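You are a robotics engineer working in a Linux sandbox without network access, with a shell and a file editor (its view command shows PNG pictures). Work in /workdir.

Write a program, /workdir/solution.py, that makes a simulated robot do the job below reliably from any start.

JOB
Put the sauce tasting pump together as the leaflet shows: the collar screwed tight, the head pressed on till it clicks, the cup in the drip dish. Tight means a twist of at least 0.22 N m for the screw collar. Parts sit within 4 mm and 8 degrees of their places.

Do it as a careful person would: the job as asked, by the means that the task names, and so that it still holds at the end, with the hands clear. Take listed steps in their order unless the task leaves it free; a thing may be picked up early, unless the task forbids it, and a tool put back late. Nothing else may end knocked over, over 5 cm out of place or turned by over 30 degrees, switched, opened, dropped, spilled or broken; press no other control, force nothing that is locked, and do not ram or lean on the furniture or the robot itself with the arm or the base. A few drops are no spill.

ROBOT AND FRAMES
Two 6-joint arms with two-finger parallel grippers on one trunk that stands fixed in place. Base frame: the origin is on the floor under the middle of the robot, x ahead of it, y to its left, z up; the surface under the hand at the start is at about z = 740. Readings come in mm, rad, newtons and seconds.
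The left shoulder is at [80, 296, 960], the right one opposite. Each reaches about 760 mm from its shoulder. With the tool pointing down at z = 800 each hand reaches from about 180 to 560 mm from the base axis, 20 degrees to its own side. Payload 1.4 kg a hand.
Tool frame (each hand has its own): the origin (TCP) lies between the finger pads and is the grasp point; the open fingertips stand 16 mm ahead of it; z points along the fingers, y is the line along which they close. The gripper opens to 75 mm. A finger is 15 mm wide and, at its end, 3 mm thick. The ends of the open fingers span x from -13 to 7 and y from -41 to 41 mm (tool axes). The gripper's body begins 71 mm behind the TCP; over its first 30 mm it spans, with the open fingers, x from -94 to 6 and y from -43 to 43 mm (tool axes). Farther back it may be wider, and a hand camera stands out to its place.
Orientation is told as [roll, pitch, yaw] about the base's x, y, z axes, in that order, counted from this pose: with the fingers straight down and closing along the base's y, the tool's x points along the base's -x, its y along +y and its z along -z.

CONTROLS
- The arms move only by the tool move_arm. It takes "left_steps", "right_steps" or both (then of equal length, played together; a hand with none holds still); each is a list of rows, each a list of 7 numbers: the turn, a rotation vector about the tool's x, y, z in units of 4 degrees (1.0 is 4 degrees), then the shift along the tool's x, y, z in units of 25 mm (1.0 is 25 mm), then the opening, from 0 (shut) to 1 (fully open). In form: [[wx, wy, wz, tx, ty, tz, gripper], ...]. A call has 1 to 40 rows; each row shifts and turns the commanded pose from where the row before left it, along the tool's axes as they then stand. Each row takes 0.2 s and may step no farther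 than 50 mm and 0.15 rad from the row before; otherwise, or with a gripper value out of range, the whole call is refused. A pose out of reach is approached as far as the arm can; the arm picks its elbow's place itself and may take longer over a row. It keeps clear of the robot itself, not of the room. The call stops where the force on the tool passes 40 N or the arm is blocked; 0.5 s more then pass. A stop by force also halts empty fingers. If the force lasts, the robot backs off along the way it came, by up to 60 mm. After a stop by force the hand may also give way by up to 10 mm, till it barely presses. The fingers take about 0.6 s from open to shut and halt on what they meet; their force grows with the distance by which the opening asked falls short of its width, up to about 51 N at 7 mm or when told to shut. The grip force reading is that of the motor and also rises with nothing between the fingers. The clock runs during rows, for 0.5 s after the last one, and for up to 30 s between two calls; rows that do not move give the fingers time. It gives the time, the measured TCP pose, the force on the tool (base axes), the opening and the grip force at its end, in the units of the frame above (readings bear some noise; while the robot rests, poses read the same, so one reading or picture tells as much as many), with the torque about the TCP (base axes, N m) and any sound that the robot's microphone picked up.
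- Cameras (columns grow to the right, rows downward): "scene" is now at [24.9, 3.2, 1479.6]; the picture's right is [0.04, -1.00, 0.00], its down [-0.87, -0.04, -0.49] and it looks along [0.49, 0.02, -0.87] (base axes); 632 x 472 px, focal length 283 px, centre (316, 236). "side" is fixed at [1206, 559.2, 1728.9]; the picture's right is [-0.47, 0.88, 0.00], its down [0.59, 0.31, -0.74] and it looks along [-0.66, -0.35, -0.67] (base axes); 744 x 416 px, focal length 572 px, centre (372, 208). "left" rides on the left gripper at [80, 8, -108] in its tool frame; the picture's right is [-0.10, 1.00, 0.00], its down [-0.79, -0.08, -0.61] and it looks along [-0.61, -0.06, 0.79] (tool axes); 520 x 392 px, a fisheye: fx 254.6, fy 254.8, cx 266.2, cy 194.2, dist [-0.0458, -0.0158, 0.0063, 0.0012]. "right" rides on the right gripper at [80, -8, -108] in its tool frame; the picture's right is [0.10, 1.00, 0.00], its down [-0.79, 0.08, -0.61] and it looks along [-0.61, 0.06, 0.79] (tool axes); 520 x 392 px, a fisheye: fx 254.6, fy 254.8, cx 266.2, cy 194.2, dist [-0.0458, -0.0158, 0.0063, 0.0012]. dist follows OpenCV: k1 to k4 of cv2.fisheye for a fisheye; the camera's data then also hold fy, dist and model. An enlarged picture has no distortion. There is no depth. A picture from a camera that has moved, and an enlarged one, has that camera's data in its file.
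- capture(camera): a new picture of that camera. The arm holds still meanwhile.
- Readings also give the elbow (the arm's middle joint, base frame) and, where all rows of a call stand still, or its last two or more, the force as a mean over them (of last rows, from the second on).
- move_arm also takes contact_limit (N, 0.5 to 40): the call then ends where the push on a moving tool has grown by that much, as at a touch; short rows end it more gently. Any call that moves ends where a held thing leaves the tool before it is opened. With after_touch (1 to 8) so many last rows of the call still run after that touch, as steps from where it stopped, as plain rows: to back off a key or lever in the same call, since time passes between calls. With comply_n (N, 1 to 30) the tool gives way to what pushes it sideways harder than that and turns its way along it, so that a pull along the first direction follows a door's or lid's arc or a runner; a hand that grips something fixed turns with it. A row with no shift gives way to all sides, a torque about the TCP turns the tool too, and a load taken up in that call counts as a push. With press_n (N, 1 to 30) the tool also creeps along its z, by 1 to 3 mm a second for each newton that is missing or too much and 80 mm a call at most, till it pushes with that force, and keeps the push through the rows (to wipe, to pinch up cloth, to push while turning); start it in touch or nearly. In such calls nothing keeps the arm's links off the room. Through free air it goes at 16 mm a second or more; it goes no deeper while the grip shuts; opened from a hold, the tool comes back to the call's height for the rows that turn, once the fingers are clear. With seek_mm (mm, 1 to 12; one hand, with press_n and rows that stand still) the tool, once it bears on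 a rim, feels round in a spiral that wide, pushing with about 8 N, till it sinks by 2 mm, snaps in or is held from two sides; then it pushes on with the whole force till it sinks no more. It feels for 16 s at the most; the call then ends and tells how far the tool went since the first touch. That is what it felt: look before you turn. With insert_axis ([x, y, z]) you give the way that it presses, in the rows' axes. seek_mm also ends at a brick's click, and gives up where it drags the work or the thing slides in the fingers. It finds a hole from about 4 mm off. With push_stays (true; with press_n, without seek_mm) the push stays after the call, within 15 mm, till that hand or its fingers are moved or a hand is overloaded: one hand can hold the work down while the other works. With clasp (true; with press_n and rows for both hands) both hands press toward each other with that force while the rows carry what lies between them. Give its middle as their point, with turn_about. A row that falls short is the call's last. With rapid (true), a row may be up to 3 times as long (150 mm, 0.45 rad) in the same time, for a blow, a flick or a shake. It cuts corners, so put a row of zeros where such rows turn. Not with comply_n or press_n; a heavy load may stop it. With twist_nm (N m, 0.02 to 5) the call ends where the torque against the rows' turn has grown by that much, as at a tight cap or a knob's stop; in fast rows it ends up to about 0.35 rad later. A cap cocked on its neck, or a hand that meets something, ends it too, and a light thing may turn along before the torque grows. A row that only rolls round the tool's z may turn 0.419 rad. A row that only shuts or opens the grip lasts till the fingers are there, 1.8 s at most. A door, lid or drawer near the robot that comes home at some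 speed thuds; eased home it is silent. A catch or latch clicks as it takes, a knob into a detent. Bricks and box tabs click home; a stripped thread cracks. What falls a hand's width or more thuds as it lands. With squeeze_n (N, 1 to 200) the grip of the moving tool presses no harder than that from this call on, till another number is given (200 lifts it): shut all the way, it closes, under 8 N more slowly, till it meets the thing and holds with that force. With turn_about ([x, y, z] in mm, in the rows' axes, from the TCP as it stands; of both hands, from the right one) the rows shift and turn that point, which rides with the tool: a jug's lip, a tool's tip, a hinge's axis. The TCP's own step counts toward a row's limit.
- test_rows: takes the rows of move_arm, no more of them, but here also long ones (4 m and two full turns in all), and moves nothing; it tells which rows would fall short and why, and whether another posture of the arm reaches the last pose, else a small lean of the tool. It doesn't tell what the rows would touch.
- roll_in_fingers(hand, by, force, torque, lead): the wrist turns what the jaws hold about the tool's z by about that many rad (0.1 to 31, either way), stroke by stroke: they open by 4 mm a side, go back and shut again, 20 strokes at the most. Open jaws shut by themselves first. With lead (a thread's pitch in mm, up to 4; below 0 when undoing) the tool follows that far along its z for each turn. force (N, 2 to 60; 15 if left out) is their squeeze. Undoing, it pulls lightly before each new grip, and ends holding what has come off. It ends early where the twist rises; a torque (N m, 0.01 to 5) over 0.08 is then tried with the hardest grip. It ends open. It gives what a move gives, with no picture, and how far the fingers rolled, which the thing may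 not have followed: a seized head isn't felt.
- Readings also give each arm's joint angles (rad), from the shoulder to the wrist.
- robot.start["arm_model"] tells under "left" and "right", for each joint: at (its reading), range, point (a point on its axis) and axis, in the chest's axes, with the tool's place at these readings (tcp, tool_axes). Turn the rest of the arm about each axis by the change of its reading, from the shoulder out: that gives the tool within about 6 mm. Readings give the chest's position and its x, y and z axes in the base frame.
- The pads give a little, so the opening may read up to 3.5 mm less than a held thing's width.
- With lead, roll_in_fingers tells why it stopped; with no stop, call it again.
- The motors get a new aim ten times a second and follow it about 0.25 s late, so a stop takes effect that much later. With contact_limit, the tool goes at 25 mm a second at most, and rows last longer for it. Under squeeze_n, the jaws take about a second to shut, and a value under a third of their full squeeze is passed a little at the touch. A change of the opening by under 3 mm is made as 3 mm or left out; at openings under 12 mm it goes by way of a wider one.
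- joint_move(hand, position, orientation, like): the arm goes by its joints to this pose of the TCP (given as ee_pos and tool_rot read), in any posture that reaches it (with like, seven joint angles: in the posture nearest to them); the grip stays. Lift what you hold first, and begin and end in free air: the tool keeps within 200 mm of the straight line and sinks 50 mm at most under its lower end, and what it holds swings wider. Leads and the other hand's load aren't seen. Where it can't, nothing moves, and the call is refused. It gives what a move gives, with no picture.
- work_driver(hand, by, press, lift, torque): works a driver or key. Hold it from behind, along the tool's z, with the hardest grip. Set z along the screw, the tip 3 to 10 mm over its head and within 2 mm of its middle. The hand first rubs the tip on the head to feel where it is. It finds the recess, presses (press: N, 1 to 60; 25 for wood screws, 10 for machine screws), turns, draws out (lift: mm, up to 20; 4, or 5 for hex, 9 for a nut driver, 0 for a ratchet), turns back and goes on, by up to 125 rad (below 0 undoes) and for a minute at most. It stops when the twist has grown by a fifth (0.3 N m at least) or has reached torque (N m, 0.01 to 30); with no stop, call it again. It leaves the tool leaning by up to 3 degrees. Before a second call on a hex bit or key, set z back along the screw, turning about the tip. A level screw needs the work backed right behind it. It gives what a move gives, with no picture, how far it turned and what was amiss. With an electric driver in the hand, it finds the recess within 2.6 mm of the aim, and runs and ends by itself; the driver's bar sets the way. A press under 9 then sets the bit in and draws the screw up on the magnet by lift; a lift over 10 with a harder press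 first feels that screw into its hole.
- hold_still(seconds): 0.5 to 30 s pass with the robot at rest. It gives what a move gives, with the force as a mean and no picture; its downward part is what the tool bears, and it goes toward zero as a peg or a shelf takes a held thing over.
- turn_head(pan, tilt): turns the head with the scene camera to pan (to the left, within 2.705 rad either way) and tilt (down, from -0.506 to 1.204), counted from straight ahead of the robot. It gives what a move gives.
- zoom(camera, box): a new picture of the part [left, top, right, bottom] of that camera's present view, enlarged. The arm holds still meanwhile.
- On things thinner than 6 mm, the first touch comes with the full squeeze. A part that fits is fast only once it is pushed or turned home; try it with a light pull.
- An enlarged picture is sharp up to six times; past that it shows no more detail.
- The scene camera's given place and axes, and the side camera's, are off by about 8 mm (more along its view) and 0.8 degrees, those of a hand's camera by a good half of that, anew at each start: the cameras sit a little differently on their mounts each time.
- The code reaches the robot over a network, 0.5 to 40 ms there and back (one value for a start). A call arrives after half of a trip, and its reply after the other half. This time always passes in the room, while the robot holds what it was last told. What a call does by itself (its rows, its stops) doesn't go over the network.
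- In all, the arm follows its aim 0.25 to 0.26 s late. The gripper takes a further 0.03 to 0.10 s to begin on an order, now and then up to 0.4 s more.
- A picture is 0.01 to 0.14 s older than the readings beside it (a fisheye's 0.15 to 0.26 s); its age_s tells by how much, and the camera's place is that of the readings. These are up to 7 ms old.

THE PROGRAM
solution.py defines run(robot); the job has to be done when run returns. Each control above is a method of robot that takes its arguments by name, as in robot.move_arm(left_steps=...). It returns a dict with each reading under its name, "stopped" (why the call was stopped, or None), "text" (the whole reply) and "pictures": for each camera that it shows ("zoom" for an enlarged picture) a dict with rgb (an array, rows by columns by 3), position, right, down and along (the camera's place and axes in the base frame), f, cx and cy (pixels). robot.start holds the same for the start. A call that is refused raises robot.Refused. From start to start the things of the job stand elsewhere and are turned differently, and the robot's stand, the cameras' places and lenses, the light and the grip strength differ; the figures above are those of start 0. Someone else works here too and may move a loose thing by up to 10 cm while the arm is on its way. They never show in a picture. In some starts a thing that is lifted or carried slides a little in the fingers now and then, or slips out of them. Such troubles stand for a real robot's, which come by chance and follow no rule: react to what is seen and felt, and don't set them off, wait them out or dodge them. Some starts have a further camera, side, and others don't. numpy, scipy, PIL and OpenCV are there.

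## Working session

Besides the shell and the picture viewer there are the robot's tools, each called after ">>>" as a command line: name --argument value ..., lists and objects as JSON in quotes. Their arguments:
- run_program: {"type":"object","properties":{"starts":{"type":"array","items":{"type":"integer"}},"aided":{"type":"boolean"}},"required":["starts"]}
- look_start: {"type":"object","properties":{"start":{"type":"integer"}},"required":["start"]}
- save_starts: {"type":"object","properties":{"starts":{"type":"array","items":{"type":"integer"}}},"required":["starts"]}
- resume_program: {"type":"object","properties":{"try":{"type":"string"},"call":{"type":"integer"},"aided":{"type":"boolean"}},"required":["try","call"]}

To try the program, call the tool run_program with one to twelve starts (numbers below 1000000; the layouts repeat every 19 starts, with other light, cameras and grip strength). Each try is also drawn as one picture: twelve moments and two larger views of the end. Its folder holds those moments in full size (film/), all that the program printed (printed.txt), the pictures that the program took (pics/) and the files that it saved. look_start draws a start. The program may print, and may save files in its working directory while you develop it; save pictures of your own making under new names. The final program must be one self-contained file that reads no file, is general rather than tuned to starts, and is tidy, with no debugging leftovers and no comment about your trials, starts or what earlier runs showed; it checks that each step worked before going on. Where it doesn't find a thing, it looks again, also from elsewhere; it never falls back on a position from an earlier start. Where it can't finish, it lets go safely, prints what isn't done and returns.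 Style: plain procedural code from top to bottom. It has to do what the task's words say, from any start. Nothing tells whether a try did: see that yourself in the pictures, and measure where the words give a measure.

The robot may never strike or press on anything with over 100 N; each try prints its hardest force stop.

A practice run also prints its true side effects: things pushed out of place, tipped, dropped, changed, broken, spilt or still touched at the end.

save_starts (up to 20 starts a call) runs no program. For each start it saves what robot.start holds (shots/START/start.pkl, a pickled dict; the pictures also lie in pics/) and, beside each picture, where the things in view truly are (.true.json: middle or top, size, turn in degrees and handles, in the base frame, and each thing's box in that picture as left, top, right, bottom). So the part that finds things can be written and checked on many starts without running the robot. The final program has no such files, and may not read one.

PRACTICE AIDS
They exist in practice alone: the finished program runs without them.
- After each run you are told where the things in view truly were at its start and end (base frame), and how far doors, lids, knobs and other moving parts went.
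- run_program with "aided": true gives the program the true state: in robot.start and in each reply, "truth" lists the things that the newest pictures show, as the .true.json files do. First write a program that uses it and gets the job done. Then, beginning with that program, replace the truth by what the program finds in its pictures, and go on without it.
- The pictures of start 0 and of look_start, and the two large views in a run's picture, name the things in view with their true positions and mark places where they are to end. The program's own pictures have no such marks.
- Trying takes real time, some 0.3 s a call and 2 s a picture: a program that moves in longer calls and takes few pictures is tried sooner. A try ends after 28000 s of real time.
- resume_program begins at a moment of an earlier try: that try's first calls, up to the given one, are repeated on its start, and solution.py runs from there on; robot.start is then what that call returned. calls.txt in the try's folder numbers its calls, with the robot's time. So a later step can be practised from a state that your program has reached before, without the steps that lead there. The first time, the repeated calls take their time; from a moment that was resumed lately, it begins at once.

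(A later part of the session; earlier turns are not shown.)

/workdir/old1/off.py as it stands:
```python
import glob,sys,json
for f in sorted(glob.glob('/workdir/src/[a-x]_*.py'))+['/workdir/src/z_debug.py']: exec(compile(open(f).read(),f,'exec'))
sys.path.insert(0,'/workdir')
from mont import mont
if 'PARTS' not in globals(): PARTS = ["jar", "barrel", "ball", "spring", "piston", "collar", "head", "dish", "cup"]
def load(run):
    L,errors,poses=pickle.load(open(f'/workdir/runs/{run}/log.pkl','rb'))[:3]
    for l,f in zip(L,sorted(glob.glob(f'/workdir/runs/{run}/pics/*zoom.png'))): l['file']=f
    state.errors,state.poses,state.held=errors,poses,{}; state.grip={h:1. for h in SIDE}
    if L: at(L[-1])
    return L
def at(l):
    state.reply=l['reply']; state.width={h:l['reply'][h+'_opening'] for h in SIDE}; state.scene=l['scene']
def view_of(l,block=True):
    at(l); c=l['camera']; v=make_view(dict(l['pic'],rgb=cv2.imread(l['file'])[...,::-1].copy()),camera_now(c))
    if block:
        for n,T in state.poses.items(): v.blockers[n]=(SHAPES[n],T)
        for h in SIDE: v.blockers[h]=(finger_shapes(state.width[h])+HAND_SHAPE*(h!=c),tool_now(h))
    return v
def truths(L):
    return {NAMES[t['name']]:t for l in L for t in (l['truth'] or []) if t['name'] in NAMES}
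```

>>> run_program --starts '[130,131,133,135,137,138]' --aided true

```text
start 130: the program ran to its end; ended at 1206 s after 899 calls; force stops 0; side effects: none; picture: runs/041_start130/film.png
truly, at the start (base frame, mm): square pump jar middle [341.0, -101.0, 792.0], turned -49.0 degrees; pump barrel middle [366.0, 272.0, 756.0], turned 104.0 degrees; valve ball middle [443.0, 394.0, 754.0], turned 171.0 degrees; pump spring middle [368.0, 368.0, 758.0], turned 99.0 degrees; pump piston middle [365.0, 210.0, 748.0], turned 88.0 degrees; drip dish middle [542.0, -277.0, 748.0], turned -15.0 degrees; tasting cup middle [403.0, -249.0, 758.0], turned 8.0 degrees; screw collar middle [499.0, -183.0, 754.0], turned 22.0 degrees; pump head middle [557.0, 373.0, 764.0], turned 16.0 degrees; drying board middle [496.0, 288.0, 767.0], turned -83.0 degrees; pump stand middle [508.0, 0.0, 760.0], turned -90.0 degrees; pump leaflet middle [720.0, 246.0, 873.0], turned -90.0 degrees
truly, at the end (base frame, mm): square pump jar middle [337.0, -100.0, 792.0], turned -49.0 degrees; pump barrel middle [366.0, 272.0, 756.0], turned 104.0 degrees; valve ball middle [443.0, 394.0, 754.0], turned 171.0 degrees; pump spring middle [368.0, 368.0, 758.0], turned 99.0 degrees; pump piston middle [365.0, 210.0, 748.0], turned 88.0 degrees; drip dish middle [469.0, 1.0, 758.0], turned -90.0 degrees; tasting cup middle [468.0, 2.0, 772.0], turned -15.0 degrees; screw collar middle [499.0, -183.0, 754.0], turned 22.0 degrees; pump head middle [557.0, 373.0, 764.0], turned 16.0 degrees; drying board middle [496.0, 288.0, 767.0], turned -83.0 degrees
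    drop dish [460.  13. 798.] 1.0 call 122
      -> ([405.0, 12.0, 753.0], 11)
    126 TROUBLE dropped
    drop dish [469.   4. 802.] 1.0 call 199
      -> ([454.0, 15.0, 763.0], 0)
    203 TROUBLE dropped
    drop cup [ 424. -221.  834.] 1.0 call 371
      -> ([401.0, -251.0, 758.0], 0)
    375 TROUBLE dropped
    drop cup [431. -74. 894.] 1.0 call 440
      -> ([400.0, -131.0, 758.0], 81)
    444 TROUBLE dropped
    drop cup [ 410. -335.  804.] 0.2 call 506
      -> ([471.0, -286.0, 758.0], 81)
    510 TROUBLE dropped
    drop cup [395.  21. 860.] 0.9 call 573
      -> ([379.0, 55.0, 758.0], 81)
    577 TROUBLE dropped
    drop cup [424. -98. 907.] 0.4 call 635
      -> ([433.0, -96.0, 759.0], 81)
    639 TROUBLE dropped
calls 899 pics 187 real 988 cpu 258

start 131: the program ran to its end; ended at 1082 s after 776 calls; force stops 0; side effects: none; picture: runs/041_start131/film.png
truly, at the start (base frame, mm): square pump jar middle [330.0, -150.0, 792.0], turned 25.0 degrees; pump barrel middle [277.0, 470.0, 753.0], turned -84.0 degrees; valve ball middle [495.0, 174.0, 746.0], turned 154.0 degrees; pump spring middle [255.0, 174.0, 758.0], turned -118.0 degrees; pump piston middle [263.0, 89.0, 773.0], turned -158.0 degrees; drip dish middle [249.0, -12.0, 748.0], turned 43.0 degrees; tasting cup middle [476.0, -274.0, 758.0], turned 71.0 degrees; screw collar middle [561.0, -195.0, 754.0], turned -118.0 degrees; pump head middle [394.0, 204.0, 762.0], turned 32.0 degrees; drying board middle [381.0, 310.0, 767.0], turned -88.0 degrees; pump stand middle [408.0, 50.0, 760.0], turned -90.0 degrees; pump leaflet middle [614.0, 290.0, 873.0], turned -90.0 degrees
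truly, at the end (base frame, mm): square pump jar middle [330.0, -150.0, 792.0], turned 25.0 degrees; pump barrel middle [277.0, 470.0, 753.0], turned -84.0 degrees; valve ball middle [495.0, 174.0, 746.0], turned 154.0 degrees; pump spring middle [255.0, 174.0, 758.0], turned -118.0 degrees; pump piston middle [263.0, 89.0, 773.0], turned -158.0 degrees; drip dish middle [369.0, 50.0, 758.0], turned 90.0 degrees; tasting cup middle [368.0, 50.0, 772.0], turned 150.0 degrees; screw collar middle [561.0, -195.0, 754.0], turned -118.0 degrees; pump head middle [394.0, 204.0, 762.0], turned 32.0 degrees; drying board middle [381.0, 310.0, 767.0], turned -88.0 degrees; pump leaflet middle [614.0, 290.0, 873.0], turned -90.0 degrees
    drop dish [250.  -6. 836.] 1.0 call 111
      -> ([246.0, -13.0, 748.0], 0)
    115 TROUBLE dropped
    drop dish [256.  -4. 845.] 1.0 call 177
      -> ([245.0, -11.0, 748.0], 0)
    181 TROUBLE dropped
    drop cup [ 465. -244.  834.] 1.0 call 347
      -> ([475.0, -273.0, 758.0], 0)
    351 TROUBLE dropped
    drop cup [ 447. -207.  836.] 1.0 call 410
      -> ([465.0, -243.0, 758.0], 0)
    414 TROUBLE dropped
    drop cup [ 455. -210.  837.] 1.0 call 461
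      -> ([464.0, -241.0, 758.0], 0)
    465 TROUBLE dropped
    drop cup [411.  26. 883.] 1.0 call 519
      -> ([438.0, -19.0, 768.0], 0)
    523 TROUBLE dropped
    drop cup [361.  43. 881.] 1.0 call 581
      -> ([370.0, 41.0, 772.0], 0)
    585 TROUBLE dropped
calls 776 pics 172 real 907 cpu 252

start 133: the program ran to its end; ended at 1162 s after 819 calls; force stops 0; side effects: pump cup broken; picture: runs/041_start133/film.png
truly, at the start (base frame, mm): square pump jar middle [346.0, -279.0, 792.0], turned 164.0 degrees; pump barrel middle [432.0, 206.0, 761.0], turned 148.0 degrees; valve ball middle [296.0, 395.0, 746.0], turned 151.0 degrees; pump spring middle [536.0, 251.0, 758.0], turned 106.0 degrees; pump piston middle [346.0, 345.0, 781.0], turned -146.0 degrees; drip dish middle [320.0, 47.0, 748.0], turned 77.0 degrees; tasting cup middle [528.0, -211.0, 758.0], turned -43.0 degrees; screw collar middle [654.0, -68.0, 754.0], turned -55.0 degrees; pump head middle [322.0, 196.0, 762.0], turned -109.0 degrees; drying board middle [420.0, 295.0, 767.0], turned -90.0 degrees; pump stand middle [458.0, 50.0, 760.0], turned -90.0 degrees; pump leaflet middle [668.0, 262.0, 873.0], turned -91.0 degrees
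truly, at the end (base frame, mm): square pump jar middle [346.0, -279.0, 792.0], turned 164.0 degrees; pump barrel middle [420.0, 214.0, 761.0], turned 135.0 degrees; valve ball middle [296.0, 395.0, 746.0], turned 151.0 degrees; pump spring middle [536.0, 251.0, 758.0], turned 106.0 degrees; pump piston middle [346.0, 345.0, 781.0], turned -146.0 degrees; drip dish middle [419.0, 50.0, 758.0], turned 90.0 degrees; tasting cup middle [421.0, 52.0, 772.0], turned -50.0 degrees; screw collar middle [654.0, -68.0, 754.0], turned -55.0 degrees; pump head middle [322.0, 196.0, 762.0], turned -109.0 degrees; drying board middle [420.0, 295.0, 767.0], turned -90.0 degrees; pump leaflet middle [668.0, 262.0, 873.0], turned -91.0 degrees
    drop dish [358.  81. 853.] 1.0 call 108
      -> ([336.0, 53.0, 748.0], 0)
    112 TROUBLE dropped
    drop dish [407.  55. 799.] 1.0 call 162
      -> ([371.0, 45.0, 757.0], 21)
    166 TROUBLE dropped
    drop cup [366.  62. 860.] 1.0 call 325
      -> ([355.0, 63.0, 758.0], 0)
    329 TROUBLE dropped
    drop cup [373.  44. 858.] 1.0 call 390
      -> ([361.0, 49.0, 758.0], 0)
    394 TROUBLE dropped
    drop cup [374.  62. 866.] 1.0 call 445
      -> ([360.0, 59.0, 758.0], 0)
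    449 TROUBLE dropped
    drop cup [394. 101. 868.] 1.0 call 494
      -> ([397.0, 152.0, 757.0], 82)
    498 TROUBLE dropped
    drop cup [344. -52. 822.] 0.2 call 553
      -> ([360.0, 10.0, 757.0], 82)
    557 TROUBLE dropped
    630 TROUBLE the right arm was stopped: stopped in row 13 (right hand): the held thing left the tool; the commanded pose is now the measured one
calls 819 pics 191 real 1014 cpu 295

start 135: the program ran to its end; ended at 1326 s after 955 calls; force stops 0; side effects: none; picture: runs/041_start135/film.png
truly, at the start (base frame, mm): square pump jar middle [520.0, -61.0, 792.0], turned -114.0 degrees; pump barrel middle [410.0, 337.0, 753.0], turned -166.0 degrees; valve ball middle [249.0, 118.0, 746.0], turned -176.0 degrees; pump spring middle [209.0, 487.0, 758.0], turned -11.0 degrees; pump piston middle [244.0, -49.0, 773.0], turned 104.0 degrees; drip dish middle [233.0, -149.0, 748.0], turned 48.0 degrees; tasting cup middle [458.0, -203.0, 758.0], turned 176.0 degrees; screw collar middle [218.0, -265.0, 754.0], turned 87.0 degrees; pump head middle [401.0, 166.0, 756.0], turned 92.0 degrees; pump stand middle [358.0, 50.0, 760.0], turned -90.0 degrees; drying board middle [250.0, 277.0, 767.0], turned -98.0 degrees; pump leaflet middle [564.0, 290.0, 873.0], turned -90.0 degrees
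truly, at the end (base frame, mm): square pump jar middle [520.0, -61.0, 792.0], turned -114.0 degrees; pump barrel middle [410.0, 337.0, 753.0], turned -166.0 degrees; valve ball middle [249.0, 118.0, 746.0], turned -176.0 degrees; pump spring middle [209.0, 487.0, 758.0], turned -11.0 degrees; pump piston middle [244.0, -49.0, 773.0], turned 104.0 degrees; drip dish middle [318.0, 50.0, 758.0], turned 90.0 degrees; tasting cup middle [318.0, 50.0, 772.0], turned -133.0 degrees; screw collar middle [218.0, -265.0, 754.0], turned 87.0 degrees; pump head middle [401.0, 166.0, 756.0], turned 92.0 degrees; pump leaflet middle [564.0, 290.0, 873.0], turned -90.0 degrees; drying board middle [250.0, 277.0, 767.0], turned -98.0 degrees
    drop dish [327.  48. 803.] 1.0 call 107
      -> ([322.0, 40.0, 763.0], 0)
    111 TROUBLE dropped
    drop dish [322.  55. 791.] 1.0 call 180
      -> ([312.0, 47.0, 763.0], 0)
    184 TROUBLE dropped
    drop cup [324.  53. 813.] 1.0 call 366
      -> ([322.0, 49.0, 777.0], 54)
    370 TROUBLE dropped
    drop cup [329.  64. 819.] 0.5 call 441
      -> ([320.0, 51.0, 777.0], 57)
    445 TROUBLE dropped
    drop cup [294.  68. 897.] 0.5 call 517
      -> ([218.0, 49.0, 759.0], 81)
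    521 TROUBLE dropped
    drop cup [251.  43. 833.] 0.2 call 576
      -> ([217.0, 45.0, 759.0], 80)
    580 TROUBLE dropped
    622 TROUBLE the cup is not where it was
    drop cup [244.  62. 848.] 0.1 call 682
      -> ([216.0, 44.0, 759.0], 81)
    686 TROUBLE dropped
    723 TROUBLE the cup is not where it was
calls 955 pics 214 real 1121 cpu 330

start 137: the program ran to its end; ended at 1060 s after 410 calls; force stops 0; side effects: none; picture: runs/041_start137/film.png
truly, at the start (base frame, mm): square pump jar middle [392.0, -282.0, 792.0], turned -96.0 degrees; pump barrel middle [456.0, 363.0, 753.0], turned -52.0 degrees; valve ball middle [312.0, 212.0, 754.0], turned -180.0 degrees; pump spring middle [299.0, -50.0, 758.0], turned -125.0 degrees; pump piston middle [351.0, 282.0, 773.0], turned -75.0 degrees; drip dish middle [533.0, -527.0, 748.0], turned -105.0 degrees; tasting cup middle [392.0, -476.0, 758.0], turned 7.0 degrees; screw collar middle [304.0, -111.0, 754.0], turned -90.0 degrees; pump head middle [343.0, 96.0, 764.0], turned 63.0 degrees; drying board middle [385.0, 123.0, 767.0], turned -91.0 degrees; pump stand middle [458.0, -100.0, 760.0], turned -90.0 degrees; pump leaflet middle [662.0, 113.0, 873.0], turned -91.0 degrees
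truly, at the end (base frame, mm): square pump jar middle [392.0, -282.0, 792.0], turned -96.0 degrees; pump barrel middle [456.0, 363.0, 753.0], turned -52.0 degrees; valve ball middle [312.0, 212.0, 754.0], turned -180.0 degrees; pump spring middle [285.0, -43.0, 758.0], turned -112.0 degrees; pump piston middle [351.0, 282.0, 773.0], turned -75.0 degrees; drip dish middle [339.0, -30.0, 748.0], turned -92.0 degrees; tasting cup middle [392.0, -476.0, 758.0], turned 7.0 degrees; screw collar middle [304.0, -112.0, 754.0], turned -90.0 degrees; pump head middle [343.0, 96.0, 764.0], turned 63.0 degrees
    drop dish [ 413. -100.  791.] 1.0 call 123
      -> ([405.0, -86.0, 763.0], 0)
    127 TROUBLE dropped
    drop dish [370. -65. 875.] 1.0 call 205
      -> ([323.0, -57.0, 756.0], 163)
    209 TROUBLE dropped
    243 TROUBLE the dish is not where it was
    259 TROUBLE no hand can get at the dish
    274 TROUBLE no hand can get at the dish
    288 TROUBLE no hand can get at the dish
    303 TROUBLE no hand can get at the dish
    318 TROUBLE no hand can get at the dish
    333 TROUBLE no hand can get at the dish
    348 TROUBLE no hand can get at the dish
    363 TROUBLE no hand can get at the dish
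    378 TROUBLE no hand can get at the dish
    393 TROUBLE no hand can get at the dish
    407 TROUBLE no hand can get at the dish
Not done: the dish in its frame (no hand can get at the dish)
Not begun: the cup in the dish; the cup in the middle of the dish
calls 410 pics 136 real 1243 cpu 607

start 138: the program ran to its end; ended at 1057 s after 755 calls; force stops 0; side effects: none; picture: runs/041_start138/film.png
truly, at the start (base frame, mm): square pump jar middle [504.0, -321.0, 792.0], turned -172.0 degrees; pump barrel middle [204.0, -10.0, 753.0], turned 5.0 degrees; valve ball middle [364.0, 215.0, 754.0], turned -62.0 degrees; pump spring middle [227.0, 211.0, 758.0], turned 143.0 degrees; pump piston middle [346.0, 344.0, 773.0], turned -109.0 degrees; drip dish middle [195.0, -384.0, 748.0], turned 134.0 degrees; tasting cup middle [467.0, -440.0, 758.0], turned 178.0 degrees; screw collar middle [268.0, -234.0, 754.0], turned 171.0 degrees; pump head middle [383.0, 92.0, 764.0], turned -67.0 degrees; pump stand middle [358.0, -100.0, 760.0], turned -90.0 degrees; drying board middle [356.0, 143.0, 767.0], turned -91.0 degrees; pump leaflet middle [567.0, 144.0, 873.0], turned -92.0 degrees
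truly, at the end (base frame, mm): square pump jar middle [504.0, -321.0, 792.0], turned -172.0 degrees; pump barrel middle [204.0, -10.0, 753.0], turned 5.0 degrees; valve ball middle [364.0, 215.0, 754.0], turned -62.0 degrees; pump spring middle [227.0, 211.0, 758.0], turned 143.0 degrees; pump piston middle [346.0, 344.0, 773.0], turned -109.0 degrees; drip dish middle [319.0, -100.0, 758.0], turned -90.0 degrees; tasting cup middle [318.0, -101.0, 772.0], turned -130.0 degrees; screw collar middle [268.0, -234.0, 754.0], turned 171.0 degrees; pump head middle [383.0, 92.0, 764.0], turned -67.0 degrees
    drop dish [ 286. -365.  840.] 1.0 call 112
      -> ([290.0, -379.0, 748.0], 0)
    116 TROUBLE dropped
    drop dish [ 341. -234.  883.] 1.0 call 162
      -> ([333.0, -271.0, 748.0], 0)
    166 TROUBLE dropped
    drop cup [ 420. -375.  874.] 1.0 call 341
      -> ([431.0, -430.0, 758.0], 81)
    345 TROUBLE dropped
    drop cup [288. -89. 870.] 1.0 call 403
      -> ([319.0, -95.0, 777.0], 57)
    407 TROUBLE dropped
    drop cup [ 319. -143.  867.] 1.0 call 469
      -> ([354.0, -165.0, 769.0], 81)
    473 TROUBLE dropped
    drop cup [ 320. -103.  813.] 1.0 call 524
      -> ([315.0, -92.0, 777.0], 53)
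    528 TROUBLE dropped
    drop cup [303. -77. 842.] 0.6 call 600
      -> ([324.0, -91.0, 777.0], 26)
    604 TROUBLE dropped
calls 755 pics 174 real 903 cpu 243
```

```bash
cd /workdir; grep -n '!!\|TROUBLE\|search round\|plan \|width\|take:\|grasp off' runs/041_start133/out.txt | sed 's/  */ /g; s/\[ /[/g' | cut -c1-170 | tail -42;  grep -h 'search round' runs/041*/out.txt | sed 's/  */ /g; s/\[ /[/g' | awk '{printf "%s %s %s; ",$3,$4,$5}'
```

```text
196: take: missing -0.4 lag [-1.47 -0.55 -1.2 ]
198: width 38.5 force 4.3
199: grasp off [-0.08 -0.03 0.1 -1.01 0.73 -1.85]
202: !! 390 move_arm None ['heard: thud']
203: TROUBLE dropped
214: search round cup 1.14 3 [351.47 50.45 761.58] [0.01 0. 1. ]
218: plan left True 0.07 44 20.83
223: take: missing -0.13 lag [0.33 1.45 1. ]
225: width 38.9 force 4.2
226: grasp off [0.25 0.33 -0.07 -0.23 -1.52 -1.82]
229: !! 445 move_arm None ['heard: thud']
230: TROUBLE dropped
241: search round cup 1.06 3 [350.6 61.02 760.69] [0. 0.01 1. ]
245: plan left True 0.08 44 12.41
250: take: missing -0.24 lag [0.52 1.41 -1.24]
252: width 36.0 force 15.3
253: grasp off [0.24 0.01 0.12 -0.84 -1.17 -2.98]
254: !! 491 move_arm None ['heard: crack']
257: TROUBLE dropped
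277: search round cup 1.11 3 [386.78 154.92 756.81] [0.99 0. 0.1 ]
281: plan left False 1.0 37 8.18
289: take: missing -0.51 lag [-0.81 1.44 -2.08]
291: width 31.0 force 15.9
292: grasp off [0.5 0.11 -0.07 -1.24 0.39 -1.82]
295: !! 553 move_arm None ['heard: thud']
296: TROUBLE dropped
309: search round cup 1.0 3 [352.96 8.85 753.88] [0.99 0.01 0.11]
315: plan right True 1.76 44 30.7
320: take: missing 2.43 lag [2.37 0.08 -8.39]
322: width 38.2 force 2.2
323: grasp off [-0.42 -0.46 -0.1 -0.83 0.24 -0.45]
326: !! 630 move_arm stopped in row 13 (right hand): the held thing left the tool; the commanded pose is now the measured one ['heard: thud']
327: TROUBLE the right arm was stopped: stopped in row 13 (right hand): the held thing left the tool; the commanded pose is now the measured one
347: search round cup 1.1 3 [421.75 162.69 755.17] [0.99 -0. 0.15]
351: plan left False 2.0 44 19.88
359: take: missing 2.13 lag [0.67 0.73 -7.91]
361: width 36.7 force 4.5
362: grasp off [0.19 0.53 0.05 -0.45 -0.04 -1.44]
376: plan right True 0.1 44 33.35
381: take: missing 0.28 lag [-0.33 -0.85 -0.73]
383: width 36.4 force 4.4
384: grasp off [-0.63 0.17 -0.58 1.23 -0.09 -0.99]
dish 1.02 3; dish 1.01 3; cup 0.9 3; cup 1.16 3; cup 0.9 3; cup 1.11 3; cup 0.77 3; dish 1.38 3; dish 1.33 3; cup 0.94 3; cup 1.01 3; cup 1.01 3; cup 1.05 3; cup 1.13 3; dish 1.38 3; dish 1.09 3; cup 1.02 3; cup 1.14 3; cup 1.06 3; cup 1.11 3; cup 1.0 3; cup 1.1 3; dish 1.09 3; dish 1.01 3; cup 1.13 3; cup 1.03 3; cup 1.04 3; cup 1.11 3; cup 1.11 3; cup 1.16 3; cup 1.06 3; dish 1.19 3; dish 0.99 3; dish 1.36 3; dish 1.32 3; dish 1.41 3; dish 1.34 3; dish 1.36 3; dish 1.31 3; dish 1.42 3; dish 1.34 3; dish 1.33 3; dish 1.31 3; dish 1.33 3; dish 1.2 3; dish 1.25 3; cup 0.86 3; cup 1.18 3; cup 1.09 3; cup 1.26 3; cup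 1.1 3; 
```

```bash
cd /workdir; grep -n '!!\|TROUBLE\|search round\|plan \|width\|take:\|grasp off\|located' runs/041_start137/out.txt | sed 's/  */ /g; s/\[ /[/g' | cut -c1-170 | sed -n 12,40p; python /tmp/chain.py 1 5 dish:1
```

```text
24: located ball 0.67 scene [300.25 203.07 754. ] [0. 0. 1.]
51: plan right True 0.38 60 13.82
55: take: missing -2.54 lag [0.9 -1.32 1.55]
57: width 59.2 force 12.1
58: grasp off [0.04 0.27 0.14 1.72 0.36 1.48]
61: TROUBLE dropped
85: search round dish 1.19 3 [398.84 -92.67 767.04] [-0.03 -0.02 1. ]
89: plan left True 0.4 60 18.92
96: take: missing 0.44 lag [0.43 0.67 0.17]
98: width 59.5 force 13.6
99: grasp off [0.12 -0.28 0.15 -1.48 0.3 -1.62]
102: !! 205 move_arm None ['heard: thud']
103: TROUBLE dropped
125: search round dish 0.99 3 [317.6 -61.17 757.92] [-0.28 -0.01 -0.96]
129: plan right False 2.43 52 52.77
135: located dish 0.62 right [333.33 -37.05 748. ] [0. 0. 1.]
137: TROUBLE the dish is not where it was
161: search round dish 1.36 3 [334.11 -33.41 747.87] [0.02 0. -1. ]
165: TROUBLE no hand can get at the dish
189: search round dish 1.32 3 [333.78 -32.74 749.64] [0.02 -0.02 -1. ]
193: TROUBLE no hand can get at the dish
217: search round dish 1.41 3 [334.31 -33.19 748.14] [-0.01 -0. -1. ]
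221: TROUBLE no hand can get at the dish
245: search round dish 1.34 3 [334.08 -33.82 749.2 ] [-0.04 -0.01 -1. ]
249: TROUBLE no hand can get at the dish
273: search round dish 1.36 3 [334.4 -33.18 748.34] [-0.01 -0. -1. ]
277: TROUBLE no hand can get at the dish
301: search round dish 1.31 3 [334.44 -32.69 748.86] [-0.01 -0.02 -1. ]
305: TROUBLE no hand can get at the dish
dish:1 ['X', 'X', 'X', 'X', 'X'] 4
```

```bash
cd /workdir; ls; wc -l src/*; ls bak; ls runs | tail -20; cat build.sh
```

```text
bak
build.sh
cal.pkl
cal2.pkl
cal3.pkl
cal4.pkl
cal5.pkl
cmp.sh
dev
ed.py
m.png
m2.png
m3.png
m_barrel.png
m_head.png
mont.py
off.py
old1
old2
parts4.pkl
parts5.pkl
parts6.pkl
pics
runs
shots
shp.py
solution.py
src
start0
sum.sh
t.py
truth19.json
   245 src/a_geom.py
    55 src/b_shapes.py
   193 src/c_vision.py
   175 src/d_arm.py
    89 src/e_clear.py
   189 src/f_move.py
   128 src/g_look.py
   314 src/h_find.py
   194 src/h_plan.py
   320 src/i_hand.py
    89 src/j_screw.py
   127 src/k_job.py
    33 src/y_cup.py
    17 src/y_dev.py
    16 src/y_dev2.py
    24 src/y_drop.py
    43 src/y_dropcup.py
    13 src/y_grip.py
    20 src/y_probe.py
    11 src/y_survey.py
    73 src/z_debug.py
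  2368 total
033
037
038
039
039_start105
039_start115
039_start116
039_start117
039_start118
039_start124
039_start127
039_start96
040_start130
040_start131
040_start132
040_start133
040_start135
040_start136
041_start130
041_start131
041_start133
041_start135
041_start137
041_start138
cd /workdir/src; cat [a-x]_*.py z_debug.py $1 > ../solution.py
```

```bash
cd /workdir; mkdir -p bak/041; cp src/* bak/041/; cat src/a_geom.py src/b_shapes.py
```

```text
"""Puts the sauce tasting pump together in the leaflet's order.

Things are found by laying the outlines of their known shapes on the edges in the pictures.
Poses are 4 x 4 matrices in the base frame, in mm. A part's own z axis points up when it is fitted.
"""
from contextlib import suppress
from types import SimpleNamespace as Record

import cv2
import numpy as np
from scipy.sparse.csgraph import shortest_path
from scipy.spatial.distance import cdist
from scipy.spatial.transform import Rotation

TABLE = 740.0
DEG = np.pi / 180
EYE = np.eye(4)
UP = np.array([0.0, 0.0, 1.0])
SIDE = {"left": 1, "right": -1}
OTHER = {"left": "right", "right": "left"}
state = Record()
rng = np.random.default_rng(0)
inv = np.linalg.inv
norm = np.linalg.norm


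class Trouble(Exception):
    """A step did not work out."""


class NoWay(Trouble):
    """An arm has no clear way to where it should go."""


# ---------------------------------------------------------------- poses

def shift(x=0.0, y=0.0, z=0.0):
    xyz = np.stack(np.broadcast_arrays(x, y, z), -1)
    T = np.tile(EYE, xyz.shape[:-1] + (1, 1))
    T[..., :3, 3] = xyz
    return T


def spin(axis, angle):
    i, j = ("xyz".index(axis) + 1) % 3, ("xyz".index(axis) + 2) % 3
    T = np.tile(EYE, np.shape(angle) + (1, 1))
    T[..., i, i] = T[..., j, j] = np.cos(angle)
    T[..., j, i] = np.sin(angle)
    T[..., i, j] = -np.sin(angle)
    return T


def unit(v):
    return v / (norm(v, axis=-1, keepdims=True) + 1e-12)


def axes(position, x, z):
    """The pose at a position whose z axis is z and whose x axis is the nearest to x."""
    z = unit(np.asarray(z, float))
    y = unit(np.cross(z, x))
    T = np.tile(EYE, y.shape[:-1] + (1, 1))
    T[..., :3, :] = np.stack(np.broadcast_arrays(np.cross(y, z), y, z, position), -1)
    return T


def carry(T, points):
    return np.asarray(points, float) @ np.swapaxes(T[..., :3, :3], -1, -2) + T[..., None, :3, 3]


def spot(T, x=0.0, y=0.0, z=0.0):
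    return T[..., :3, :3] @ [x, y, z] + T[..., :3, 3]


def nudged(T, motion):
    """T turned about its own origin and shifted by motion = (rotation vector, shift), in base axes."""
    out = T.copy()
    out[:3, :3] = cv2.Rodrigues(np.array(motion[:3], float))[0] @ T[:3, :3]
    out[:3, 3] += motion[3:]
    return out


def motion_between(A, B):
    R = B[:3, :3] @ A[:3, :3].T
    sine = (R - R.T)[[2, 0, 1], [1, 2, 0]] / 2
    return np.concatenate([unit(sine) * np.arctan2(norm(sine), (np.trace(R) - 1) / 2), B[:3, 3] - A[:3, 3]])


def lever(offset):
    """Turns a motion about one point into the same motion about the point at this offset from it."""
    return np.block([[np.eye(3), np.zeros((3, 3))], [np.cross(np.eye(3), offset).T, np.eye(3)]])


def spread(lean, turn, across, height, pivot=(0, 0, 0)):
    """A pose's covariance from degrees of lean and turn about a pivot off its origin, and mm sideways and up."""
    root = lever(-np.array(pivot, float)) * [lean * DEG, lean * DEG, turn * DEG, across, across, height]
    return root @ root.T


def along(offset):
    """The covariance of a pose that is in doubt by this offset, either way."""
    return np.outer(np.r_[0, 0, 0, offset], np.r_[0, 0, 0, offset])


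# ---------------------------------------------------------------- shapes

def sections(rows):
    """Rows of (z, radius) or (z, half length, half width, corner radius[, middle x, middle y])."""
    return np.array([(r[0], r[1], r[1], r[1], 0, 0) if len(r) == 2 else (*r, 0, 0)[:6] for r in rows], float)


def solid(outer, inner=(), at=EYE, soft=(), clear=False):
    """A body lofted through its sections, less a hollow. Sections listed as soft show no edge."""
    return Record(kind="solid", outer=sections(outer), inner=sections(inner), at=at, soft=soft, clear=clear)


def wire(points, radius):
    return Record(kind="wire", line=np.array(points, float), radius=radius)


def block(x, y, z):
    """A box from the given ranges of x, y and z."""
    half, middle = (np.ptp(x) / 2, np.ptp(y) / 2), (np.mean(x), np.mean(y))
    return solid([(height, *half, 0.2, *middle) for height in z])


def peg(x, y, radius, height, bore=0.0):
    hollow = [(9, bore), (height, bore)] if bore else ()
    return solid([(8, radius), (height, radius)], hollow, shift(x, y))


def hulls(shape):
    """Upright rounded boxes that enclose a shape: (pose, half sizes, corner radius)."""
    out = []
    for piece in shape:
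        if piece.kind == "ball":
            out.append((EYE, np.full(3, piece.radius), piece.radius))
        elif piece.kind == "wire":
            for a, b in zip(piece.line, piece.line[1:]):
                half = np.array([piece.radius, piece.radius, norm(b - a) / 2 + piece.radius / 2])
                out.append((axes((a + b) / 2, [0.1, 1, 0], b - a), half, piece.radius))
        else:
            for a, b in zip(piece.outer, piece.outer[1:]):
                wide = a if a[1] > b[1] else b
                if b[0] - a[0] > 0.1:
                    middle = shift(wide[4], wide[5], (a[0] + b[0]) / 2)
                    out.append((piece.at @ middle, np.array([*wide[1:3], (b[0] - a[0]) / 2]), wide[3]))
    return out


def hull_distance(T, half, corner, points):
    local = np.abs((points - T[:3, 3]) @ T[:3, :3])
    dx, dy, dz = local[..., 0] - half[0] + corner, local[..., 1] - half[1] + corner, local[..., 2] - half[2]
    flat = np.hypot(np.maximum(dx, 0), np.maximum(dy, 0)) + np.minimum(np.maximum(dx, dy), 0) - corner
    return np.hypot(np.maximum(flat, 0), np.maximum(dz, 0)) + np.minimum(np.maximum(flat, dz), 0)


def within(loft, points):
    a, b, r, x, y = (np.interp(points[:, 2], loft[:, 0], loft[:, k]) for k in range(1, 6))
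    dx, dy = np.maximum(np.abs(points[:, 0] - x) - a + r, 0), np.maximum(np.abs(points[:, 1] - y) - b + r, 0)
    return (points[:, 2] >= loft[0, 0]) & (points[:, 2] <= loft[-1, 0]) & (dx * dx + dy * dy <= r * r)


def inside(shape, points):
    hit = np.zeros(points.shape[:-1], bool)
    for piece in shape:
        if piece.kind == "solid":
            local, loft = (points - piece.at[:3, 3]) @ piece.at[:3, :3], piece.outer
            wide = (loft[:, 1:3] + np.abs(loft[:, 4:])).max(0)
            near = (local[..., 2] >= loft[0, 0]) & (local[..., 2] <= loft[-1, 0])
            near &= (np.abs(local[..., 0]) <= wide[0]) & (np.abs(local[..., 1]) <= wide[1])
            if near.any():
                near[near] = within(loft, local[near])
                if len(piece.inner):
                    near[near] = ~within(piece.inner, local[near])
                hit |= near
        elif piece.kind == "wire" and piece.radius > 2:
            hit |= cdist(points.reshape(-1, 3), resample(piece.line, 3)).min(1).reshape(hit.shape) < piece.radius + 1
    return hit


ANGLES = np.concatenate([np.linspace(0, np.pi / 2, 25) + k * np.pi / 2 for k in range(4)])
QUADRANTS = np.repeat([[1, 1], [-1, 1], [-1, -1], [1, -1]], 25, axis=0)
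RADIAL = np.stack([np.cos(ANGLES), np.sin(ANGLES), 0 * ANGLES], 1)
RAY_STEPS = np.concatenate([np.arange(0.8, 6, 0.8), np.arange(6, 40, 1.5), np.arange(40, 130, 3.0)])[:, None]


def ring(z, a, b, corner, x, y):
    return np.column_stack([QUADRANTS * [a - corner, b - corner] + [x, y], 0 * ANGLES + z]) + corner * RADIAL


def resample(line, step, least=1):
    arc = np.r_[0, np.cumsum(norm(np.diff(line[:, :3], axis=0), axis=1))]
    count = max(least, int(arc[-1] / step))
    where = (np.arange(count) + 0.5) * arc[-1] / count
    return np.stack([np.interp(where, arc, column) for column in line.T], 1)


def solid_edges(piece, eye, step):
    """Rows of (point, tangent, outward normal) along a solid's rims and along its outline for this eye."""
    eye, out = (eye - piece.at[:3, 3]) @ piece.at[:3, :3], []
    for loft, sign in ((piece.outer, 1), (piece.inner, -1)):
        rings = [ring(*row) for row in loft]
        for k, points in enumerate(rings):
            if sign * (k + 1) not in piece.soft:
                rim = resample(np.column_stack([np.vstack([points, points[:1]]), np.r_[ANGLES, 2 * np.pi]]), step, 8)
                normal = np.stack([np.cos(rim[:, 3]), np.sin(rim[:, 3]), 0 * rim[:, 3]], 1)
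                out.append(np.stack([rim[:, :3], np.cross(UP, normal), sign * normal], 1))
        for low, high in zip(rings, rings[1:]):
            normals = np.cross(np.cross(UP, RADIAL), high - low)
            facing = (normals * (eye - low)).sum(1)
            flips = (facing[:-1] * facing[1:] < 0) & (np.arange(99) % 25 != 24) & (high[0, 2] - low[0, 2] > 0.3)
            for i in np.flatnonzero(flips):
                share = facing[i] / (facing[i] - facing[i + 1])
                ends = np.array([r[i] + share * (r[i + 1] - r[i]) for r in (low, high)])
                line = resample(ends, step)
                out.append(np.stack(np.broadcast_arrays(line, unit(ends[1] - ends[0]), sign * unit(normals[i])), 1))
    out = np.vstack(out) @ piece.at[:3, :3].T
    out[:, 0] += piece.at[:3, 3]
    return out


def ball_edges(piece, eye, step):
    """A steel ball's outline and, if it lies in the open, the horizon that it mirrors."""
    level = unit(resample(RADIAL, step / piece.radius, 16))
    loops = [level @ axes(0, [1, 0.1, 0], eye)[:3, :3].T] + [unit(level + unit(eye))] * piece.in_open
    return np.vstack([np.stack([piece.radius * n, unit(np.roll(n, 1, 0) - np.roll(n, -1, 0)), n], 1) for n in loops])


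def contour(shape, eye, step):
    """Points and tangents of the edges that an eye at this place, in the shape's frame, can see."""
    out = []
    for piece in shape:
        if piece.kind == "solid":
            edges = solid_edges(piece, eye, step)
        elif piece.kind == "ball":
            edges = ball_edges(piece, eye, step)
        else:
            line = resample(np.hstack([piece.line, np.gradient(piece.line, axis=0)]), step)
            tangent = unit(line[:, 3:])
            normal = unit(np.cross(tangent, eye - line[:, :3]))
            edges = np.vstack([np.stack([line[:, :3] + piece.radius * n, tangent, n], 1) for n in (normal, -normal)])
        rays = (edges[:, :1] + 0.15 * edges[:, 2:]) + unit(eye - edges[:, :1]) * RAY_STEPS
        screens = [other for other in shape if other.kind == "solid" and (other is piece or not other.clear)]
        out.append(edges[~inside(screens, rays).any(1)])
    return np.vstack(out)[:, 0], np.vstack(out)[:, 1]
def cup_shape(narrowing=1.0, at=EYE):
    """The thin cup, which turns oval in a grip."""
    outer, inner = ([(z, r * narrowing, r, r * narrowing) for z, r in rows]
                    for rows in (((0, 15.6), (34.5, 21.2), (34.51, 22.2), (36, 22.2)), ((1, 14.8), (36, 20.9))))
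    return [solid(outer, inner, at, soft=(2, 3, -2))]


COIL = np.linspace(0, 8, 129)
SHAPES = {
    "jar": [solid([(0, 28, 28, 8), (82.2, 28, 28, 8), (85.5, 21.25)], [(3, 18.55), (85.5, 18.55)],
                  soft=(1, 3, -1, -2), clear=True),
            solid([(85.5, 21.25), (105, 21.25)], [(85.5, 18.55), (105, 18.55)], soft=(-1,)),
            solid([(0, 26.6, 26.6, 9.8)])],
    "barrel": [solid([(0, 4), (46, 4), (52, 13.1), (97.9, 13.1), (97.91, 20.5), (100.5, 20.5), (100.51, 13.5), (112, 13.5)],
                     [(54, 11.4), (112, 11.4)], soft=(-1,))],
    "ball": [Record(kind="ball", radius=6.0, in_open=True)],
    "spring": [wire(np.stack([8.25 * np.cos(2 * np.pi * COIL), 8.25 * np.sin(2 * np.pi * COIL),
                              np.interp(COIL, [0, 1, 7, 8], [0.8, 2.5, 33.5, 35.2])], 1), 0.77)],
    "piston": [solid([(0, 10), (14.7, 10), (14.71, 5.45), (65.1, 5.45), (67, 4.5)], soft=(4,))],
    "collar": [solid([(0, 25.7), (15.9, 25.6), (15.91, 17.7), (29, 16)], [(26, 6.15), (29, 6.15)], soft=(-1,))],
    "head": [solid([(0, 10.5), (25.2, 10.5), (25.21, 18.5), (27, 19), (29.5, 19), (32, 17.5)], soft=(2, 4, 5)),
             wire([(12, 0, 18.4), (64, 0, 16.6), (67, 0, 16), (69.7, 0, 14.2), (71.4, 0, 11.6), (72, 0, 8.5), (72, 0, 2)], 4)],
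    "dish": [solid([(0, 28.7, 25, 2.5), (16, 30, 26, 4.3)], [(3.2, 26.5, 22.3, 1), (16, 27.9, 23.7, 3.5)])],
    "cup": cup_shape(),
    "stand": [solid([(z, 77.7, 75, 0.2, -33.2) for z in (0, 9.5)], soft=(1,)),
              solid([(9.5, 33.1, 33.1, 0.2), (39.8, 32.35, 32.35, 0.2)], [(9.5, 29.75, 29.75, 0.2), (39.8, 30.3, 30.3, 0.2)]),
              solid([(z, 29.65, 33.7, 0.2) for z in (9.5, 14.75)], [(z, 28, 32.05, 0.2) for z in (9.5, 14.75)], shift(-73.4)),
              solid([(0, 9.8, 29.4, 0.2)], at=shift(-32.8, 0, 24.25) @ spin("y", -90 * DEG))],
    "board": [solid([(0, 85, 115, 2.7), (8, 85, 115, 2.7)]), peg(45, 75, 11, 54, 4), peg(45, 0, 14, 14.5, 9.5),
              peg(45, -75, 5, 22), peg(-45, 75, 5, 22), peg(-45, 0, 7, 16, 3.2)],
    "leaflet": [solid([(z, 0.3, half, 0.2) for z in heights], at=spin("y", 29 * DEG), clear=True)
                for half, heights in ((210, (0, 305)), (202, (8, 96, 184, 272)), (101, (8, 272)), (0.3, (8, 272)))],
}
HULLS = {name: hulls(shape) for name, shape in SHAPES.items()}
HULLS["spring"] = hulls([solid([(0, 9), (36, 9)])])
HULLS["cup"] = hulls([solid([(0, 15.6), (19, 18.7), (34.5, 21.2), (36, 22.2)])])
HULLS["leaflet"] = hulls([solid([(z, 9, 218, 1) for z in (0, 313)], at=spin("y", 29 * DEG)),
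                          block((-12, 190), (-218, 218), (0, 14))])
HULLS["dish"] = hulls([block((-30, 30), (-26, 26), (0, 3.2))]
                      + [block((x - 1, x + 1), (-26, 26), (0, 16)) for x in (-29, 29)]
                      + [block((-30, 30), (y - 1, y + 1), (0, 16)) for y in (-25, 25)])
MIDDLES = {"jar": (0, 0, 52), "barrel": (0, 0, 56), "ball": (0, 0, 0), "spring": (0, 0, 18), "piston": (0, 0, 33),
           "collar": (0, 0, 14), "head": (28, 0, 16), "dish": (0, 0, 8), "cup": (0, 0, 18), "stand": (-30, 0, 15),
           "board": (0, 0, 8), "leaflet": (76, 0, 132)}
FINGER = np.array([(-58, -93, 25), (-43, -58, 20), (-30, -40.5, 15.3), (-11.5, -26, 7.6), (0, -19, 5.6), (8, -12.25, 4.2),
                   (13, -7.7, 3.3), (15.7, -5, 2.8)])
FINGER_BACK = 5.6


def finger_shapes(opening):
    """Both fingers in the tool frame; FINGER lists height, slanted edge and thickness."""
    return [solid([(z, (FINGER_BACK - x) / 2, thick / 2, 0.1, (FINGER_BACK + x) / 2, side * (opening + thick) / 2)
                   for z, x, thick in FINGER], soft=range(len(FINGER))) for side in (1, -1)]
```

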